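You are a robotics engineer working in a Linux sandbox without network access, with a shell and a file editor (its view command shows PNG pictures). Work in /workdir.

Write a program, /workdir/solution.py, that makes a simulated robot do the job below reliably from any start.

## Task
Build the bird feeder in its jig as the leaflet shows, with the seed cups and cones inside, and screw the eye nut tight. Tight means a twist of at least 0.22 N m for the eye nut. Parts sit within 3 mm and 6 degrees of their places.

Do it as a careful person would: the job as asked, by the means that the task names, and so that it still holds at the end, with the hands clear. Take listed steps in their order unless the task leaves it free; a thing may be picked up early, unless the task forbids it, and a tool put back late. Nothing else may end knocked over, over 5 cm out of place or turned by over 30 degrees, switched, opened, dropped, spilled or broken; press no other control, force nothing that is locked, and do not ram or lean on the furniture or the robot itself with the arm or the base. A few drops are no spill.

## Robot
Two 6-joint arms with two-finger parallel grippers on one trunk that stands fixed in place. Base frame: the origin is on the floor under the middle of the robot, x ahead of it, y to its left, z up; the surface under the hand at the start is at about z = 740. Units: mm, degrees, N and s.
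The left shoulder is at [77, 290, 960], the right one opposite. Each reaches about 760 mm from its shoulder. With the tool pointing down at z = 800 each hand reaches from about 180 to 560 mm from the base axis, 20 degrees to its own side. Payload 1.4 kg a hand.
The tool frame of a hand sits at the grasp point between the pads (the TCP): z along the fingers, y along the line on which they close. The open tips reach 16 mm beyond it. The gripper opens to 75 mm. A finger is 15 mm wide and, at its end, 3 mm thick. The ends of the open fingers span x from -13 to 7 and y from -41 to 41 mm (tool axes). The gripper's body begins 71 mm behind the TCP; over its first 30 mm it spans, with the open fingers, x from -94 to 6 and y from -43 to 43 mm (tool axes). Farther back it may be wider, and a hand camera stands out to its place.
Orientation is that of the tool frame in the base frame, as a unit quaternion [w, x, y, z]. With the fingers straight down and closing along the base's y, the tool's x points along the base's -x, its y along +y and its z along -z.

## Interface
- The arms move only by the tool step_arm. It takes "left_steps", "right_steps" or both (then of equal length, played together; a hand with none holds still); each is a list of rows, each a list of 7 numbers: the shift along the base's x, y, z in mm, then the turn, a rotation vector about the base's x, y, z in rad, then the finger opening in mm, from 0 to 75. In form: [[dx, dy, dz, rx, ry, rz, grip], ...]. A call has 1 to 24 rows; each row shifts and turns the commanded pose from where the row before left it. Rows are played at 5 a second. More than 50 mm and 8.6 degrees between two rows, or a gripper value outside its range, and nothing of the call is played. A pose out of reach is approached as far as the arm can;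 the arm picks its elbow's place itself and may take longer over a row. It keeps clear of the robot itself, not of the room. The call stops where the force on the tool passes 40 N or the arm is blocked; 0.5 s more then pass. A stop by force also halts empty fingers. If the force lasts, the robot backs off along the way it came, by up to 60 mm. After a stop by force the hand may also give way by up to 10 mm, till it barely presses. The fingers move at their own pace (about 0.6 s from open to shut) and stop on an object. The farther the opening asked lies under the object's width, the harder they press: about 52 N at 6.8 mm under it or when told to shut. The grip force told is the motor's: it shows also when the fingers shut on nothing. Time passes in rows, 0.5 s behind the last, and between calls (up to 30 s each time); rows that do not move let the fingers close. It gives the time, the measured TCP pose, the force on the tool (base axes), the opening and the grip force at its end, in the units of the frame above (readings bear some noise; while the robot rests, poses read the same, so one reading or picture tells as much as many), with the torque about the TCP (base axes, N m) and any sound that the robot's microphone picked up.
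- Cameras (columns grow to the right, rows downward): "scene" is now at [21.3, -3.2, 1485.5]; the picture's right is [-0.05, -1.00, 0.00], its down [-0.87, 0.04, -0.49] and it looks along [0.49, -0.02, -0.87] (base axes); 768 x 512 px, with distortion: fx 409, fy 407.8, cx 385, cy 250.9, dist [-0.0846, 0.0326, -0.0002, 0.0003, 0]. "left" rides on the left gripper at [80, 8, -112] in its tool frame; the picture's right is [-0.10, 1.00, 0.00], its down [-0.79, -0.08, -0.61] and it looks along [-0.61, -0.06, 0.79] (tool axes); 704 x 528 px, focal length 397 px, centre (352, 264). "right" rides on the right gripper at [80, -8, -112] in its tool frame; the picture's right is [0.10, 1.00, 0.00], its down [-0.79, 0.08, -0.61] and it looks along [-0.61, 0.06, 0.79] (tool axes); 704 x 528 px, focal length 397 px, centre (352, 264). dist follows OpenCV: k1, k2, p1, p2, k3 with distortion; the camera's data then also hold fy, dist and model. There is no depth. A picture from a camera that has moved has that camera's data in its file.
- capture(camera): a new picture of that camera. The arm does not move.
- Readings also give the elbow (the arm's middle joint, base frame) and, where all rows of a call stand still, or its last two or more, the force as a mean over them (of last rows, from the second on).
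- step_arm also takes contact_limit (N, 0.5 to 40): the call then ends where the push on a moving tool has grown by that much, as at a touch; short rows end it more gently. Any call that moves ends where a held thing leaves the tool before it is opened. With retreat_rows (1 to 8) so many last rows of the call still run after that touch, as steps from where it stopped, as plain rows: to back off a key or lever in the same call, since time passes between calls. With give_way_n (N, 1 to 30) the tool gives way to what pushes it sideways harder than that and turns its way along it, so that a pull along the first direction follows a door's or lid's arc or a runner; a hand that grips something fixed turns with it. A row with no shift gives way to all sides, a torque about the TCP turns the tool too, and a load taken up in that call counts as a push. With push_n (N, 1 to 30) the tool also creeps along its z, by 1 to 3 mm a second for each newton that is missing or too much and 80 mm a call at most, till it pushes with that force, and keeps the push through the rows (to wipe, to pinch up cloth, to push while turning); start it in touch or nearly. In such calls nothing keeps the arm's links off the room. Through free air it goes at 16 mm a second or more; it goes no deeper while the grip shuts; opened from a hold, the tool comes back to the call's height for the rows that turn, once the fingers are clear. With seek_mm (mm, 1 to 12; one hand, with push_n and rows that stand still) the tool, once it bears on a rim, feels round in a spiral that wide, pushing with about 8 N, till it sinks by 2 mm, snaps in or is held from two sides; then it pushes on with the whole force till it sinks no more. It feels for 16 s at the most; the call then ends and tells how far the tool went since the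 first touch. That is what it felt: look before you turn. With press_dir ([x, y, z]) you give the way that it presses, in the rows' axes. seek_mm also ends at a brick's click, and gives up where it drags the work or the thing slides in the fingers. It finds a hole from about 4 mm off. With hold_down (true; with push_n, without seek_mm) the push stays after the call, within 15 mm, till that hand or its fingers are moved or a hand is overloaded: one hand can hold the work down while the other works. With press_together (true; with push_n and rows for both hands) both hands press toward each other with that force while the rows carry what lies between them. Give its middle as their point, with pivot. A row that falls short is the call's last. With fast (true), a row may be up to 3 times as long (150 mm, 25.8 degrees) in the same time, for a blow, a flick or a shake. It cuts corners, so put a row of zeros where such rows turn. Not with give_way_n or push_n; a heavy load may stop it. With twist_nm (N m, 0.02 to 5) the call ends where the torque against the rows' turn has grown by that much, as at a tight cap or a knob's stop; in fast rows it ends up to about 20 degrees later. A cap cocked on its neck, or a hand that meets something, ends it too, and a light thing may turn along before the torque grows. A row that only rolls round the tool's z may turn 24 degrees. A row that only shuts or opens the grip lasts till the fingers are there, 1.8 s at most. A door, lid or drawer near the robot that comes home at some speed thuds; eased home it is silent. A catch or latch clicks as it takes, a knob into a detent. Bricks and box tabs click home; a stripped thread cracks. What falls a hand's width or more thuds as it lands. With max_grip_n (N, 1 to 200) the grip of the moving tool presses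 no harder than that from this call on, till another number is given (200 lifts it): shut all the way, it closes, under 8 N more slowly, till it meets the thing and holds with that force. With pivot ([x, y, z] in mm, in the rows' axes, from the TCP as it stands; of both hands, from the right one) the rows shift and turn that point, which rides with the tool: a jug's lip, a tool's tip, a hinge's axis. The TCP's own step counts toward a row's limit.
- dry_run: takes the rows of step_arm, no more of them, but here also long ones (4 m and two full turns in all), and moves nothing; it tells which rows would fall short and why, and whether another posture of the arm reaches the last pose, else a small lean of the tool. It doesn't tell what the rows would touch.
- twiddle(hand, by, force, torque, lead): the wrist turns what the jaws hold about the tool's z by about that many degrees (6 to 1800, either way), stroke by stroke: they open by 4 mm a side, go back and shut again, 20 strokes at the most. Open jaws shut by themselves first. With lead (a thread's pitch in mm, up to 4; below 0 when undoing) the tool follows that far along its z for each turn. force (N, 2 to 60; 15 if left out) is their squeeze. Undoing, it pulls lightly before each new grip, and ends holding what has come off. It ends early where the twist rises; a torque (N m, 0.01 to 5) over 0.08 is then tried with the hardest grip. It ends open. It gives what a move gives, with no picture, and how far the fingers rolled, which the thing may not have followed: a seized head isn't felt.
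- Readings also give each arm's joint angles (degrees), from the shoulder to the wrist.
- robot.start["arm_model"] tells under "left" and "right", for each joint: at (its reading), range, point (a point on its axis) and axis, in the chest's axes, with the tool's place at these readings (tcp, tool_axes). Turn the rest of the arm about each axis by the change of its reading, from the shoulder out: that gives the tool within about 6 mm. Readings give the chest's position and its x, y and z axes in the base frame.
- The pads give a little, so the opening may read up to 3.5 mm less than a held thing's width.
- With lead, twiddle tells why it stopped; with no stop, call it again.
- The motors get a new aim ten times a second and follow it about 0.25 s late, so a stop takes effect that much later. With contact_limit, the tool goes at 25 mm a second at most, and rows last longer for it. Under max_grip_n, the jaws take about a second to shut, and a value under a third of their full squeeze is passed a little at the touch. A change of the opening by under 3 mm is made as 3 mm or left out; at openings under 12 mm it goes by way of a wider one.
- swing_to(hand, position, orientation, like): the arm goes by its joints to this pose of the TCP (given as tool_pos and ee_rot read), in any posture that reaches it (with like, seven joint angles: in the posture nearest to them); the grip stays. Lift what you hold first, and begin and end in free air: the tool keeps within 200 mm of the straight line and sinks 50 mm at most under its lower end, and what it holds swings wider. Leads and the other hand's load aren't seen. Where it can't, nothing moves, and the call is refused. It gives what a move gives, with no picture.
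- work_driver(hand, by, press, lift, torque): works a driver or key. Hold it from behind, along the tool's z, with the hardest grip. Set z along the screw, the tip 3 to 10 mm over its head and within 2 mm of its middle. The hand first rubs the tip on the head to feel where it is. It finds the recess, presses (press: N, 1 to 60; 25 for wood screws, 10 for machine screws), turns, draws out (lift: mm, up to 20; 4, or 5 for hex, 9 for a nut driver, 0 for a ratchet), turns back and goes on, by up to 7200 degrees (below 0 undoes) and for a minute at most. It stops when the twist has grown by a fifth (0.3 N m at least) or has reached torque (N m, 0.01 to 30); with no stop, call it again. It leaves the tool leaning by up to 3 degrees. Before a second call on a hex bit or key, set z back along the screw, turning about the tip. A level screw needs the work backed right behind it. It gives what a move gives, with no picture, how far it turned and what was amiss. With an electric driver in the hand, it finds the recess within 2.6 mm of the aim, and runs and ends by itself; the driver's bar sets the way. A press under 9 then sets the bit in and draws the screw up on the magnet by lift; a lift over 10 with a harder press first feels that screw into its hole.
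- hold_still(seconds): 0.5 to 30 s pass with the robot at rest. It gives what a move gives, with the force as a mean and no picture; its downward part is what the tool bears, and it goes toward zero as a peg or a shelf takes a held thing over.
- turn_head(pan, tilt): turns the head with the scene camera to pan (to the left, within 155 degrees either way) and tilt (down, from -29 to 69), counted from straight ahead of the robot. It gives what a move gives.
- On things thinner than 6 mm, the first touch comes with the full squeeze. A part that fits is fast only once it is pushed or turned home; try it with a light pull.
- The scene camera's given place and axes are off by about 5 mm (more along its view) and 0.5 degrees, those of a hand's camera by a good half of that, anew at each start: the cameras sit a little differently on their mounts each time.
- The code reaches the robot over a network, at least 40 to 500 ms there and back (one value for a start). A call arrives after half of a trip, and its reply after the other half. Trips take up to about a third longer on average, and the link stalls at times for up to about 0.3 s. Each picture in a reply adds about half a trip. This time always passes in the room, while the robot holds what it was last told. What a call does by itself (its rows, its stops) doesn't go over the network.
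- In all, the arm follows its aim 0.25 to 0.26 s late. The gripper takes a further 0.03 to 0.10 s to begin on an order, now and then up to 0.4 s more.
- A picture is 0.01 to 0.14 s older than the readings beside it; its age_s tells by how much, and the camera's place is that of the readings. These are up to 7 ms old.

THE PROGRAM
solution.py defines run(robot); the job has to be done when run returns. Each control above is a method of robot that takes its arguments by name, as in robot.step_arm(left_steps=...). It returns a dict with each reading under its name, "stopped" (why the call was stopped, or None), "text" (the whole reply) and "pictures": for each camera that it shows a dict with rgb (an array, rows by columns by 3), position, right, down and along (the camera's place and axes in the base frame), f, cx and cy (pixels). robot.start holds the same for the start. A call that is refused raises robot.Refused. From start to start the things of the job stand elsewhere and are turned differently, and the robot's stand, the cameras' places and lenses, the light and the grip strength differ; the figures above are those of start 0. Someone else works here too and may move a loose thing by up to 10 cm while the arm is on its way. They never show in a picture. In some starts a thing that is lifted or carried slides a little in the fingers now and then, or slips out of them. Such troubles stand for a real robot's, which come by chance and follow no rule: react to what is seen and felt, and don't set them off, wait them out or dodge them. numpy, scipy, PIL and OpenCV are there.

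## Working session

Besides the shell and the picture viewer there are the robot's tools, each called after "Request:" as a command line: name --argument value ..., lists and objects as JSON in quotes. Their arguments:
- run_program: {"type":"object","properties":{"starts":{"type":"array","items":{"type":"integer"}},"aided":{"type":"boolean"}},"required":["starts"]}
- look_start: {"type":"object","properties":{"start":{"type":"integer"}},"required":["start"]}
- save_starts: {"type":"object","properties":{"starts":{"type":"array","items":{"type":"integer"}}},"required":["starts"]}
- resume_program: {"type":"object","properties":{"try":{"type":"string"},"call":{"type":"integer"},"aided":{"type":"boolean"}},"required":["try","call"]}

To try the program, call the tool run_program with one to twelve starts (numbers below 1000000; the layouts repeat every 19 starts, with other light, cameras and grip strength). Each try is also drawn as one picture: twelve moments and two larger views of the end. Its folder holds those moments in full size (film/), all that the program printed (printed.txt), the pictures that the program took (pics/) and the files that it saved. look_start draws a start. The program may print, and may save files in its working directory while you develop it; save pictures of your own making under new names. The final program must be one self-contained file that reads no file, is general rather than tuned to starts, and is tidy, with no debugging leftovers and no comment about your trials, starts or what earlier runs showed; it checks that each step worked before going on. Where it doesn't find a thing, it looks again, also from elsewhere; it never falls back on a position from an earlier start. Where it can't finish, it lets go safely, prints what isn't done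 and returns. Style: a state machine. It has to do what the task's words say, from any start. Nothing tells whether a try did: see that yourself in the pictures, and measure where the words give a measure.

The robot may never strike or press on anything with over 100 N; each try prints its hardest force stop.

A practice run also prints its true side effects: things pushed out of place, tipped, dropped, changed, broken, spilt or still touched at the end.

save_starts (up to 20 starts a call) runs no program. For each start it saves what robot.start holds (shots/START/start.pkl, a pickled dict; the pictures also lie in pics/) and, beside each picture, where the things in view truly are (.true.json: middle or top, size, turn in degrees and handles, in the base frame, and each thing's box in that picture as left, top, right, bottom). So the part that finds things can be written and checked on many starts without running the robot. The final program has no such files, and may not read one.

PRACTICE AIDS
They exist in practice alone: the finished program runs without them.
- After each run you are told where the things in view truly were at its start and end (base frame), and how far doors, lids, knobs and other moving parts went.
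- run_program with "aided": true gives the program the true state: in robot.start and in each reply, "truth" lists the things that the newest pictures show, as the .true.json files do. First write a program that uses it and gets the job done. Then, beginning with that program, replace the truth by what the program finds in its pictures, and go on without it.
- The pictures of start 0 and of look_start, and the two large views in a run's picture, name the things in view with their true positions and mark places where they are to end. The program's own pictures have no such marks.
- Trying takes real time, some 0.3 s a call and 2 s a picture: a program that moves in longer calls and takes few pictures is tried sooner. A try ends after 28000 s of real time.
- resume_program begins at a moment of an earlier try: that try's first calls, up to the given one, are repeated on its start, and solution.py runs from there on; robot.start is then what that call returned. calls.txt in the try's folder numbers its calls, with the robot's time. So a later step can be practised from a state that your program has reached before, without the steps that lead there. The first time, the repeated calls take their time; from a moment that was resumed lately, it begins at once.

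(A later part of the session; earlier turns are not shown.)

```bash
cd /workdir && ls -la . src dev runs && wc -l src/*.py dev/*.py
```

```text
.:
total 44
drwxr-xr-x  8 agent agent 4096 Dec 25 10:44 .
drwxr-xr-x 22 root  root  4096 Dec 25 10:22 ..
drwxr-xr-x  2 agent agent 4096 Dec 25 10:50 dev
drwxr-xr-x  2 agent agent 4096 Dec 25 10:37 pics
drwxr-xr-x  7 agent agent 4096 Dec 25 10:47 runs
drwxr-xr-x 21 agent agent 4096 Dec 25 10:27 shots
-rw-r--r--  1 agent agent 5276 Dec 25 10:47 solution.py
drwxr-xr-x  2 agent agent 4096 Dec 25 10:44 src
drwxr-xr-x  3 agent agent 4096 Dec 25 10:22 start0

dev:
total 88
drwxr-xr-x 2 agent agent 4096 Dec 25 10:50 .
drwxr-xr-x 8 agent agent 4096 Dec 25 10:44 ..
-rw-r--r-- 1 agent agent 3295 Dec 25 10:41 ba.py
-rw-r--r-- 1 agent agent 1716 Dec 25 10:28 base0.py
-rw-r--r-- 1 agent agent 1346 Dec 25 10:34 base1.py
-rw-r--r-- 1 agent agent  794 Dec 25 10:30 cam.py
-rw-r--r-- 1 agent agent 2525 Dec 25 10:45 fitpar.py
-rw-r--r-- 1 agent agent 1411 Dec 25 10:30 kin.py
-rw-r--r-- 1 agent agent 3994 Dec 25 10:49 model.py
-rw-r--r-- 1 agent agent  824 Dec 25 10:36 mos.py
-rw-r--r-- 1 agent agent 7681 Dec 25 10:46 par5.pkl
-rw-r--r-- 1 agent agent 5627 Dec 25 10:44 poses5.pkl
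-rw-r--r-- 1 agent agent  823 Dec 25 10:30 t1.py
-rw-r--r-- 1 agent agent 1049 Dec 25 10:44 t2.py
-rw-r--r-- 1 agent agent  738 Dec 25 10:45 t3.py
-rw-r--r-- 1 agent agent 1515 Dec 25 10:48 t4.py
-rw-r--r-- 1 agent agent 1598 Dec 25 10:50 t5.py
-rw-r--r-- 1 agent agent 2204 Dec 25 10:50 t6.py
-rw-r--r-- 1 agent agent 1081 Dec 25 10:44 viz.py
-rw-r--r-- 1 agent agent 1037 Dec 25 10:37 zoom.py

runs:
total 28
drwxr-xr-x 7 agent agent 4096 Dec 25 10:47 .
drwxr-xr-x 8 agent agent 4096 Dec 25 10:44 ..
drwxr-xr-x 3 agent agent 4096 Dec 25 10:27 002_start1
drwxr-xr-x 4 agent agent 4096 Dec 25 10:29 003_start3
drwxr-xr-x 4 agent agent 4096 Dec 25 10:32 004_start7
drwxr-xr-x 4 agent agent 4096 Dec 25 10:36 005_start7
drwxr-xr-x 4 agent agent 4096 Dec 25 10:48 006_start3

src:
total 36
drwxr-xr-x 2 agent agent  4096 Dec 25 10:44 .
drwxr-xr-x 8 agent agent  4096 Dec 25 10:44 ..
-rw-r--r-- 1 agent agent  2076 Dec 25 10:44 a_head.py
-rw-r--r-- 1 agent agent  6418 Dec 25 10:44 b_shapes.py
-rw-r--r-- 1 agent agent 12411 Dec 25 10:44 e_vision.py
   82 src/a_head.py
  140 src/b_shapes.py
  231 src/e_vision.py
   28 dev/ba.py
   35 dev/base0.py
   23 dev/base1.py
   14 dev/cam.py
   41 dev/fitpar.py
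   29 dev/kin.py
   48 dev/model.py
   14 dev/mos.py
   20 dev/t1.py
   17 dev/t2.py
   12 dev/t3.py
   15 dev/t4.py
   27 dev/t5.py
   24 dev/t6.py
   19 dev/viz.py
   17 dev/zoom.py
  836 total
```

```bash
cd /workdir && cat src/a_head.py src/b_shapes.py
```

```text
"""Builds the bird feeder in its jig, step by step as the leaflet shows."""
import itertools
from dataclasses import dataclass, field

import cv2
import numpy as np
from scipy.spatial import ConvexHull, cKDTree
from scipy.spatial.transform import Rotation

HANDS = ("left", "right")
X, Y, Z = np.eye(3)
RNG = np.random.default_rng(1)


# ---------------------------------------------------------------- poses (4 x 4, mm)

def unit(v):
    return v / np.maximum(np.linalg.norm(v, axis=-1, keepdims=True), 1e-9)


def rotation(vector):
    return cv2.Rodrigues(np.asarray(vector, float))[0]


def rotation_vector(matrix):
    return Rotation.from_matrix(matrix).as_rotvec()


def frame(position=(0, 0, 0), axes=None):
    pose = np.eye(4)
    pose[:3, 3] = position
    if axes is not None:
        pose[:3, :3] = axes
    return pose


def shift(x=0.0, y=0.0, z=0.0):
    return frame((x, y, z))


def turn(axis, degrees):
    return frame(axes=rotation(axis * np.radians(degrees)))


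def inverse(pose):
    return frame(-pose[:3, :3].T @ pose[:3, 3], pose[:3, :3].T)


def apply(pose, points):
    return points @ pose[:3, :3].T + pose[:3, 3]


def nudged(pose, twist):
    """The pose shifted by twist[:3] and turned by twist[3:] about its own origin (base axes)."""
    return frame(pose[:3, 3] + twist[:3], rotation(twist[3:]) @ pose[:3, :3])


def twist_between(start, end):
    return np.r_[end[:3, 3] - start[:3, 3], rotation_vector(end[:3, :3] @ start[:3, :3].T)]


def gap(a, b):
    """Distance (mm) and angle (degrees) between two poses."""
    twist = twist_between(a, b)
    return np.linalg.norm(twist[:3]), np.degrees(np.linalg.norm(twist[3:]))


def spread(mm, degrees):
    """Covariance of a twist."""
    return np.diag(np.r_[np.ones(3) * mm, np.radians(np.ones(3) * degrees)] ** 2)


def skew(v):
    return np.array([[0, -v[2], v[1]], [v[2], 0, -v[0]], [-v[1], v[0], 0]])


def lever(offset):
    """Maps a twist about one point to the same motion about a point that far off."""
    matrix = np.eye(6)
    matrix[:3, 3:] = -skew(offset)
    return matrix


# ---------------------------------------------------------------- solids

class Convex:
    """The convex hull of some points, with its face planes and edges."""

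    def __init__(self, points):
        hull = ConvexHull(np.asarray(points, float))
        self.corners = hull.points[hull.vertices]
        planes = np.unique(hull.equations.round(6), axis=0)
        self.normals, self.offsets = planes[:, :3], planes[:, 3]
        self.centre = (self.corners.min(0) + self.corners.max(0)) / 2
        self.radius = np.linalg.norm(self.corners - self.centre, axis=1).max()
        self.triangles = hull.points[hull.simplices]
        self.edges = []
        for i, neighbours in enumerate(hull.neighbors):
            for k, j in enumerate(neighbours):
                first, second = hull.equations[i, :3], hull.equations[j, :3]
                if j > i and first @ second < 0.9999:
                    self.edges.append((*np.delete(self.triangles[i], k, 0), first, second))

    def distance(self, points):
        return (points @ self.normals.T + self.offsets).max(-1)

    def span(self, origin, rays):
        """Where the rays enter and leave."""
        slope = rays @ self.normals.T + 1e-12
        reach = -(self.normals @ origin + self.offsets) / slope
        return np.where(slope < 0, reach, -np.inf).max(1), np.where(slope > 0, reach, np.inf).min(1)


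def box(xs, ys, zs):
    return Convex(list(itertools.product(xs, ys, zs)))


def slab(outline, half):
    """An outline in x and z, with a thickness along y."""
    return Convex([(x, y, z) for x, z in outline for y in (-half, half)])


def lathe(profile, pose=np.eye(4), sides=24):
    """A solid of revolution about z, from (radius, height) pairs."""
    angles = np.arange(sides) * 2 * np.pi / sides
    return Convex(apply(pose, np.array([(r * np.cos(a), r * np.sin(a), z) for r, z in profile for a in angles])))


def rod(radius, zs, pose=np.eye(4), sides=16):
    return lathe([(radius, z) for z in zs], pose, sides)


def both(half):
    return -half, half


class Shape:
    """A union of convex pieces, each given as (solid, cuts taken out of it...)."""

    def __init__(self, *pieces, spacing=1.5):
        self.pieces = [piece if isinstance(piece, tuple) else (piece,) for piece in pieces]
        self.corners = np.vstack([piece[0].corners for piece in self.pieces])
        self.centre = (self.corners.min(0) + self.corners.max(0)) / 2
        self.radius = np.linalg.norm(self.corners - self.centre, axis=1).max()
        self.spacing = spacing
        self._outline = self._skin = None

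    def distance(self, points):
        nearest = np.full(points.shape[:-1], np.inf)
        for solid, *cuts in self.pieces:
            distance = solid.distance(points)
            for cut in cuts:
                distance = np.maximum(distance, 1e-4 - cut.distance(points))
            nearest = np.minimum(nearest, distance)
        return nearest

    def cast(self, origin, rays):
        """How far each unit ray goes before it meets the shape."""
        depth = np.full(len(rays), np.inf)
        for solid, *cuts in self.pieces:
            near = rays_near(origin, rays, solid.centre, solid.radius)
            if not len(near):
                continue
            enter, leave = solid.span(origin, rays[near])
            hit = leave > np.maximum(enter, 0)
            near, enter, leave = near[hit], enter[hit], leave[hit]
            spans = [cut.span(origin, rays[near]) for cut in cuts]
            for start, end in spans * 2:
                enter = np.where((start - 0.01 < enter) & (enter < end), end, enter)
            depth[near] = np.minimum(depth[near], np.where(enter < leave - 0.01, enter, np.inf))
        return depth

    @property
    def outline(self):
        """Points along the edges: place, tangent, way out, two face normals, whether round, length."""
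        if self._outline is None:
            rows = []
            for piece in self.pieces:
                for solid in piece:
                    for a, b, first, second in solid.edges:
                        smooth = first @ second > 0.88
                        if smooth and solid is not piece[0]:
                            continue
                        length = np.linalg.norm(b - a)
                        count = int(length / self.spacing + 0.77) or 1
                        rows += [[*(a + (b - a) * (k + 0.5) / count), *((b - a) / length), *first, *second,
                                  smooth, length / count] for k in range(count)]
            rows = np.array(rows)
            place, tangent, first, second = (rows[:, k:k + 3] for k in (0, 3, 6, 9))
            smooth = rows[:, 12] > 0
            angles = (np.arange(24)[:, None, None] + 0.37) * np.pi / 12
            around = np.cos(angles) * first + np.sin(angles) * np.cross(tangent, first)
            outside = self.distance(place + 0.2 * around) > 0
            share = outside.sum(0)
            keep = np.where(smooth, abs(share - 12) <= 3, (share % 24 > 0) & (abs(share - 12) > 1))
            out = unit((around * outside[..., None]).sum(0))
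            self._outline = [column[keep] for column in (place, tangent, out, first, second, smooth, rows[:, 13],
                                                         (np.arange(len(rows)) * 0.6180339887) % 1)]
        return self._outline

    @property
    def skin(self):
        """Points all over the surface, a few mm apart."""
        if self._skin is None:
            points = [self.outline[0]]
            for piece in self.pieces:
                for a, b, c in piece[0].triangles:
                    count = int(np.linalg.norm(np.cross(b - a, c - a)) / (4 * self.spacing ** 2))
                    weights = (np.arange(count)[:, None] * (0.7548776662, 0.5698402910) + 0.5) % 1
                    weights = np.where(weights.sum(1, keepdims=True) > 1, 1 - weights, weights)
                    points.append(a + weights @ np.array([b - a, c - a]))
            points = np.vstack(points)
            points = points[abs(self.distance(points)) < 0.1]
            self._skin = points[np.unique((points / (2 * self.spacing)).round(), axis=0, return_index=True)[1]]
        return self._skin


def rays_near(origin, rays, centre, radius):
    offset = centre - origin
    square = offset @ offset - radius ** 2
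    return np.arange(len(rays)) if square <= 0 else np.flatnonzero(rays @ offset > np.sqrt(square))
```

```bash
cd /workdir && cat src/e_vision.py dev/model.py
```

```text
# ---------------------------------------------------------------- seeing

class Body:
    """A rigid thing: its shape, its pose and the covariance of that pose."""

    def __init__(self, shape, pose, cov=None, traced=True):
        self.shape, self.pose, self.cov, self.traced = shape, pose, cov, traced


class View:
    """One picture, as from a pinhole camera whose pose is x right, y down, z along."""

    BINS = 8

    def __init__(self, picture):
        self.focal = np.array([picture["f"], picture.get("fy", picture["f"])], float)
        self.middle = np.array([picture["cx"], picture["cy"]], float)
        image = np.ascontiguousarray(picture["rgb"]).astype(np.float32)
        if "dist" in picture:
            matrix = np.array([[self.focal[0], 0, self.middle[0]], [0, self.focal[1], self.middle[1]], [0, 0, 1]])
            image = cv2.undistort(image, matrix, np.array(picture["dist"], float))
        self.rgb = image
        self.size = np.array(image.shape[1::-1])
        axes = Rotation.from_matrix(np.array([picture[k] for k in ("right", "down", "along")]).T).as_matrix()
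        self.pose = frame(picture["position"], axes)
        self.told = self.pose.copy()
        self.cov = None
        self.channels = cv2.GaussianBlur(image @ np.float32([[0.33, 0.9, -0.45], [0.34, -0.9, -0.45], [0.33, 0, 0.9]]),
                                         (0, 0), 0.7)
        self._maps = {}

    def project(self, points):
        local = (points - self.pose[:3, 3]) @ self.pose[:3, :3]
        return local[..., :2] / np.maximum(local[..., 2:], 1e-3) * self.focal + self.middle

    def rays(self, pixels):
        flat = (np.atleast_2d(pixels) - self.middle) / self.focal
        return unit(np.c_[flat, np.ones(len(flat))] @ self.pose[:3, :3].T)

    def on_plane(self, pixels, height):
        rays = self.rays(pixels)
        return self.pose[:3, 3] + rays * ((height - self.pose[2, 3]) / rays[:, 2:])

    def inside(self, pixels, margin=4):
        return ((pixels > margin) & (pixels < self.size - margin)).all(-1)

    def pixel_motion(self, points):
        """How the points' pixels move as the points move: n x 2 x 3."""
        local = (points - self.pose[:3, 3]) @ self.pose[:3, :3]
        axes = self.pose[:3, :3].T
        return (axes[None, :2] - (local[:, :2] / local[:, 2:])[:, :, None] * axes[2]) \
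            * (self.focal[None, :, None] / local[:, 2, None, None])

    def sample(self, image, pixels):
        flat = pixels.reshape(-1, pixels.shape[-2], 2).astype(np.float32) if pixels.ndim > 2 \
            else pixels[:, None].astype(np.float32)
        return cv2.remap(image, flat, None, cv2.INTER_LINEAR, borderMode=cv2.BORDER_REPLICATE) \
            .reshape(*pixels.shape[:-1], -1)

    def edge_map(self, blur):
        """For each edge direction, how much edge lies near each pixel, less what is common there."""
        if not self._maps:
            smooth = cv2.GaussianBlur(self.channels, (0, 0), 0.7)
            gx, gy = cv2.Sobel(smooth, cv2.CV_32F, 1, 0, scale=0.125), cv2.Sobel(smooth, cv2.CV_32F, 0, 1, scale=0.125)
            ones = np.ones(3, np.float32)
            xx, yy, xy = (gx * gx) @ ones, (gy * gy) @ ones, (gx * gy) @ ones
            contrast = np.sqrt(xx + yy) / (smooth[..., 0] + 25)
            contrast = np.maximum(contrast - 0.8 * cv2.GaussianBlur(np.minimum(contrast, 0.04), (0, 0), 3), 0)
            strength = contrast / (contrast + 0.02)
            angle = np.arctan2(2 * xy, xx - yy)
            self._maps[0] = [strength * np.maximum(np.cos(angle - 2 * np.pi * k / self.BINS), 0) ** 3
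                             for k in range(self.BINS)]
        if blur not in self._maps:
            self._maps[blur] = np.array([cv2.GaussianBlur(layer, (0, 0), blur) for layer in self._maps[0]]) * np.sqrt(blur)
        return self._maps[blur]

    def cast(self, rays, bodies):
        """Depth along each ray and the index of the body that it meets first (-1 for none)."""
        depth, owner = np.full(len(rays), np.inf), np.full(len(rays), -1)
        for index, body in enumerate(bodies):
            origin = (self.pose[:3, 3] - body.pose[:3, 3]) @ body.pose[:3, :3]
            near = rays_near(self.pose[:3, 3], rays, apply(body.pose, body.shape.centre), body.shape.radius)
            if len(near):
                found = body.shape.cast(origin, rays[near] @ body.pose[:3, :3])
                first = found < depth[near]
                depth[near[first]], owner[near[first]] = found[first], index
        return depth, owner


class Trace:
    """The model edges that a view should show, as points in their bodies' frames."""

    def __init__(self, view, bodies, traced=None, pitch=4.0):
        self.view, self.bodies = view, bodies
        eye, columns = view.pose[:3, 3], []
        for index, body in enumerate(bodies):
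            if not (body.traced if traced is None else body in traced):
                continue
            place, tangent, out, first, second, smooth, length, rank = body.shape.outline
            sight = place - (eye - body.pose[:3, 3]) @ body.pose[:3, :3]
            distance = np.linalg.norm(sight, axis=1)
            seen = length * np.linalg.norm(np.cross(tangent, sight), axis=1) * view.focal[0] / distance ** 2
            keep = (rank * pitch < seen) & (~smooth | ((first * sight).sum(1) * (second * sight).sum(1) < 0))
            keep &= view.inside(view.project(apply(body.pose, place)))
            columns.append(np.c_[place[keep], tangent[keep], apply(body.pose, place[keep] + 0.3 * out[keep]),
                                 np.full(keep.sum(), index)])
        table = np.vstack(columns + [np.zeros((0, 10))])
        sight = table[:, 6:9] - eye
        table = table[view.cast(unit(sight), bodies)[0] > np.linalg.norm(sight, axis=1) - 0.2]
        self.place, self.tangent, self.owner = table[:, :3], table[:, 3:6], table[:, 9].astype(int)
        self.update()

    def update(self):
        poses = np.array([body.pose for body in self.bodies])[self.owner]
        self.points = np.einsum("nij,nj->ni", poses[:, :3, :3], self.place) + poses[:, :3, 3]
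        self.pixels = self.view.project(self.points)
        self.motion = self.view.pixel_motion(self.points)
        self.along = unit(np.einsum("nij,njk,nk->ni", self.motion, poses[:, :3, :3], self.tangent))
        self.across = self.along[:, ::-1] * (-1, 1)

    def of(self, bodies):
        return np.isin(self.owner, [i for i, body in enumerate(self.bodies) if body in bodies])

    def jacobian(self, origin):
        """Pixel motion for a twist of the points about the origin: n x 2 x 6."""
        return np.concatenate([self.motion, np.cross((self.points - origin)[:, None], self.motion)], axis=2)

    def measure(self, reach):
        """Finds the picture's edges across each model edge: their offsets and how clear they are."""
        steps = np.arange(-reach - 2, reach + 3)
        grid = self.pixels[:, None] + steps[:, None] * self.across[:, None]
        profile = sum(self.view.sample(self.view.channels, grid + k * self.along[:, None]) for k in (-1.5, 0, 1.5)) / 3
        slope = np.linalg.norm(profile[:, 2:] - profile[:, :-2], axis=2) / 2
        before, here, after = slope[:, :-2], slope[:, 1:-1], slope[:, 2:]
        contrast = np.maximum(here - 0.6, 0) / (profile[:, 2:-2, 0] + 25)
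        self.clarity = np.where((here >= before) & (here > after), contrast ** 2 / (contrast ** 2 + 0.018 ** 2), 0)
        self.offsets = steps[2:-2] + 0.5 * (after - before) / np.maximum(2 * here - before - after, 1e-6)
        self.anchor, self.normal = self.pixels.copy(), self.across.copy()

    def match(self, width):
        """For each point, the offset to the likeliest edge and the weight that it deserves."""
        offsets = self.offsets - ((self.pixels - self.anchor) * self.normal).sum(1)[:, None]
        likely = self.clarity * np.exp(-0.5 * (offsets / width) ** 2)
        rows, best = np.arange(len(offsets)), likely.argmax(1)
        return offsets[rows, best], likely[rows, best] ** 2 / (likely.sum(1) + 0.05)

    def support(self, bodies=None):
        """How well the picture's edges bear the model out (0 to 1), and over how many points."""
        chosen = np.ones(len(self.owner), bool) if bodies is None else self.of(bodies)
        if not chosen.any():
            return 0.0, 0
        return self.match(1.0)[1][chosen].mean(), int(chosen.sum())


def search(traces, movers, origin, cov, count=1500):
    """The twist about the origin, drawn from cov, that lays the movers' edges best on those of the pictures."""
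    root = np.linalg.cholesky(cov + 1e-12 * np.eye(6))
    sets = []
    for trace in traces:
        chosen = np.flatnonzero(trace.of(movers))
        if len(chosen) > 5:
            chosen = chosen[np.linspace(0, len(chosen) - 1, min(len(chosen), 260)).astype(int)]
            angle = np.arctan2(trace.across[chosen, 1], trace.across[chosen, 0])
            sets.append((trace.view, trace.pixels[chosen].astype(np.float32),
                         (trace.jacobian(origin)[chosen] @ root).reshape(-1, 6).astype(np.float32),
                         (angle / np.pi * View.BINS).round().astype(int) % View.BINS))
    if not sets:
        return np.zeros(6)
    stacked = np.vstack([motion for _, _, motion, _ in sets])
    values, vectors = np.linalg.eigh(2 * stacked.T @ stacked / len(stacked))
    draws = np.vstack([np.zeros(6), 1.2 * RNG.standard_normal((count, 6))])
    widest = np.sqrt(values[-1])
    for blur in [b for b in (8, 4) if widest > 1.5 * b] + [2, 2, 1, 1]:
        score = -0.002 * (draws ** 2).sum(1)
        for view, pixels, motion, bins in sets:
            moved = pixels + (draws.astype(np.float32) @ motion.T).reshape(len(draws), -1, 2) + 0.5
            column = moved[..., 0].astype(int).clip(0, view.size[0] - 1)
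            row = moved[..., 1].astype(int).clip(0, view.size[1] - 1)
            score += view.edge_map(blur)[bins, row, column].sum(1) * 2 / len(stacked)
        best = draws[np.argsort(-score)[:count // 40]]
        step = 1 / np.sqrt(values / (0.5 * blur) ** 2 + 4)
        draws = np.vstack([best, np.repeat(best, 20, 0) + (RNG.standard_normal((20 * len(best), 6)) * step) @ vectors.T])
    return root @ best[0]


def adjust(traces, free, widths=(3, 2, 1.4, 1, 0.8, 0.8), ties=(), priors=None):
    """Moves the free views and bodies till the edges agree; returns the covariance of each.

    A tie (a, b, pose of b in a, covariance) holds two of them together.
    """
    slots = {item: slice(6 * k, 6 * k + 6) for k, item in enumerate(free)}
    priors = priors or {item: item.pose for item in free}
    for trace in traces:
        trace.update()
    traces = [trace for trace in traces if len(trace.owner)]
    for trace in traces:
        trace.measure(int(2.5 * widths[0]) + 1)
    for width in widths:
        information, pull = 1e-9 * np.eye(6 * len(free)), np.zeros(6 * len(free))
        for item, slot in slots.items():
            if item.cov is not None:
                weight = np.linalg.inv(item.cov)
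                information[slot, slot] += weight
                pull[slot] += weight @ twist_between(item.pose, priors[item])
        for a, b, relative, cov in ties:
            rows = np.zeros((6, len(pull)))
            rows[:, slots[b]] = np.eye(6)
            if a in slots:
                rows[:, slots[a]] = -lever(b.pose[:3, 3] - a.pose[:3, 3])
            weighted = rows.T @ np.linalg.inv(cov)
            information += weighted @ rows
            pull += weighted @ twist_between(b.pose, a.pose @ relative)
        for trace in traces:
            offset, weight = trace.match(width)
            rows = np.zeros((len(offset), len(pull)))
            for item, slot in slots.items():
                if item is trace.view or item in trace.bodies:
                    part = np.einsum("ni,nij->nj", trace.normal, trace.jacobian(item.pose[:3, 3]))
                    rows[:, slot] = -part if item is trace.view else part * trace.of([item])[:, None]
            weighted = rows.T * (weight / (1.0 * width) ** 2)
            information += weighted @ rows
            pull += weighted @ offset
        cov = np.linalg.inv(information)
        step = cov @ pull
        for item, slot in slots.items():
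            item.pose = nudged(item.pose, step[slot])
        for trace in traces:
            trace.update()
    return {item: cov[slot, slot] for item, slot in slots.items()}

PAR=dict(bx=70,by=95,sy=78,sx=20.4,sw=6.3,cx=32,cr=15.6,cd=14,py=45,pz=16,pr=2.5,hy=45,hz=-10,hs=5.3,rod=147,rr=3,
 jx=78,jy=103,jz=-12,jl=25,jm=25,ox=40,oy=25,
 gpi=65.5,gni=58.5,gnb=11,gpt=24,gnt=24,w1=40,w1z=29,w2=34,w2z=41,w3=36,w3z=59,e=55.6,ez=74,et=84,rn=7.5,rz=105,rb=85,p1=49.5,p2=19,pl=9,gr=3,
 grx=76,gry=45,grz=16,sh=78,sr=3.5,bx0=55,bw=4,by0=122,by1=405,pbx=18,pbw=3,pby0=128,pby1=282,
 rn0=71,rn1=85,rnd=9,rbx=35,rbw=8,rby0=-375,rby1=-240,rch=8,rcw=8,mx0=-205,mx1=150,my0=-400,my1=410,
 pgx=-128,pg1=-180,pg2=-250,bn0=71,bn1=85,bnd=5,bh=3.5)
def build(p):
    g=type('P',(),p); S={}
    S['base']=Shape((box(both(g.bx),both(g.by),(-20,0)),
        *[box(both(g.sx),(s*g.sy-g.sw,s*g.sy+g.sw),(-18,0)) for s in both(1)],
        *[rod(g.cr,(-g.cd,0),shift(s*g.cx),32) for s in both(1)],
        *[box((s*g.bx,s*(g.bx-25)),(t*g.hy-g.hs,t*g.hy+g.hs),(g.hz-g.hs,g.hz+g.hs)) for s in both(1) for t in both(1)]),
        rod(g.rr,(0,g.rod)),*[rod(g.pr,(0,g.pz),shift(0,s*g.py)) for s in both(1)])
    def slope(x): return g.et+(g.rz-g.et)*(g.e-x)/(g.e-g.rn)
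    ang=np.degrees(np.arctan2(g.rz-g.et,g.e-g.rn)); top=slope(0)
    S['gable']=Shape((box(both(72),both(6),(0,g.gpt)),*[box((s*g.gni,s*g.gpi),both(6),(g.gnb,g.gpt)) for s in both(1)]),
        box(both(20),both(6),(-16,0)),
        slab([(s*x,z) for s in both(1) for x,z in((g.gni,g.gpt),(g.w1,g.w1z))],6),
        slab([(s*x,z) for s in both(1) for x,z in((g.w1,g.w1z),(g.w2,g.w2z))],6),
        slab([(s*x,z) for s in both(1) for x,z in((g.w2,g.w2z),(g.w3,g.w3z))],6),
        (slab([(s*x,z) for s in both(1) for x,z in((g.w3,g.w3z),(g.e,g.ez),(g.e,g.et),(g.rn,g.rz))],6),box(both(g.rn),both(6),(g.rb,g.rz))),
        *[rod(g.gr,(0,g.pl),shift(s*x,0,slope(x))@turn(Y,s*ang)) for s in both(1) for x in(g.p1,g.p2)])
    S['slat']=Shape((box(both(100),both(16),both(3.5)),*[rod(g.sr,both(3.5),shift(s*g.sh)) for s in both(1)]))
    S['perch']=Shape(box(both(33),both(5),both(5)))
    S['rail']=Shape((box(both(94),both(3),both(13)),*[box((s*g.rn0,s*g.rn1),both(3),(-13,g.rnd-13)) for s in both(1)]))
    S['beam']=Shape((box(both(94),both(7),both(12)),box(both(g.bh),both(g.bh),both(12)),*[box((s*g.bn0,s*g.bn1),both(7),(-12,g.bnd-12)) for s in both(1)]))
    ox,oy=g.ox,g.oy-25
    S['jig']=Shape(box(both(g.jx),both(g.jy),(-30,-20)),
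        *[(box((s*(g.jx-g.jl),s*g.jx),(t*(g.jy-g.jm),t*g.jy),(-20,g.jz)),box((s*(g.jx-g.jl),s*g.bx),(t*(g.jy-g.jm),t*g.by),(-20,g.jz))) for s in both(1) for t in both(1)],
        box((ox-g.grx,ox+g.grx),(oy-175-g.gry,oy-175+g.gry),(-30,-14)),
        *[box((ox+s*g.bx0-g.bw,ox+s*g.bx0+g.bw),(g.by0,g.by1),(-30,-22)) for s in both(1)],
        *[box((ox-168+s*g.pbx-g.pbw,ox-168+s*g.pbx+g.pbw),(g.pby0,g.pby1),(-30,-22)) for s in both(1)],
        *[box((ox+s*g.rbx-g.rbw,ox+s*g.rbx+g.rbw),(g.rby0,g.rby1),(-30,-20)) for s in both(1)],
        *[box((ox+s*g.rbx-g.rbw,ox+s*g.rbx+g.rbw),(oy+y+t*3.5,oy+y+t*g.rcw),(-20,-20+g.rch)) for s in both(1) for t in both(1) for y in(-255,-305)],
        *[rod(2.5,(-30,-16),shift(g.pgx,y)) for y in(g.pg1,g.pg2)])
    S['mat']=Shape(box((g.mx0,g.mx1),(g.my0,g.my1),(-38,-30)),spacing=4)
    B=[('base',np.eye(4)),('jig',np.eye(4)),('mat',np.eye(4))]
    B+=[('gable',shift(ox,oy+y,-14)) for y in(-150,-200)]+[('rail',shift(ox,oy+y,-7)) for y in(-255,-305)]
    B+=[('slat',shift(ox,oy+142+60*i,-18.5)) for i in range(4)]+[('perch',shift(ox-167.7,oy+142+42*i,-17)) for i in range(4)]
    return S,B
FP=dict(zt=12,xt0=-3,xt1=6.5,t0=2.5,za=-3,xa0=-18,xa1=6.5,ta=5,zb=-20,xb0=-38,xb1=6.2,tb=12,zc=-36,xc0=-58,xc1=6,tc=24,td=30,zd=-50,gap=0,ia=0,ib=0,ic=0)
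def buildf(p):
    g=type('P',(),p); S={}
    st=[(g.zt,g.xt0,g.xt1,0,g.t0),(g.za,g.xa0,g.xa1,g.ia,g.ta),(g.zb,g.xb0,g.xb1,g.ib,g.tb),(g.zc,g.xc0,g.xc1,g.ic,g.tc)]
    for s in(-1,1):
        S[s]=Shape(*[Convex([(x,s*(y+g.gap),z) for z,x0,x1,i,t in st[k:k+2] for x in(x0,x1) for y in(i,t)]) for k in range(3)],
          box((-91,g.xc1),(s*(g.ic+g.gap),s*g.td),(g.zd,g.zc)),spacing=1)
    return S,[]
```

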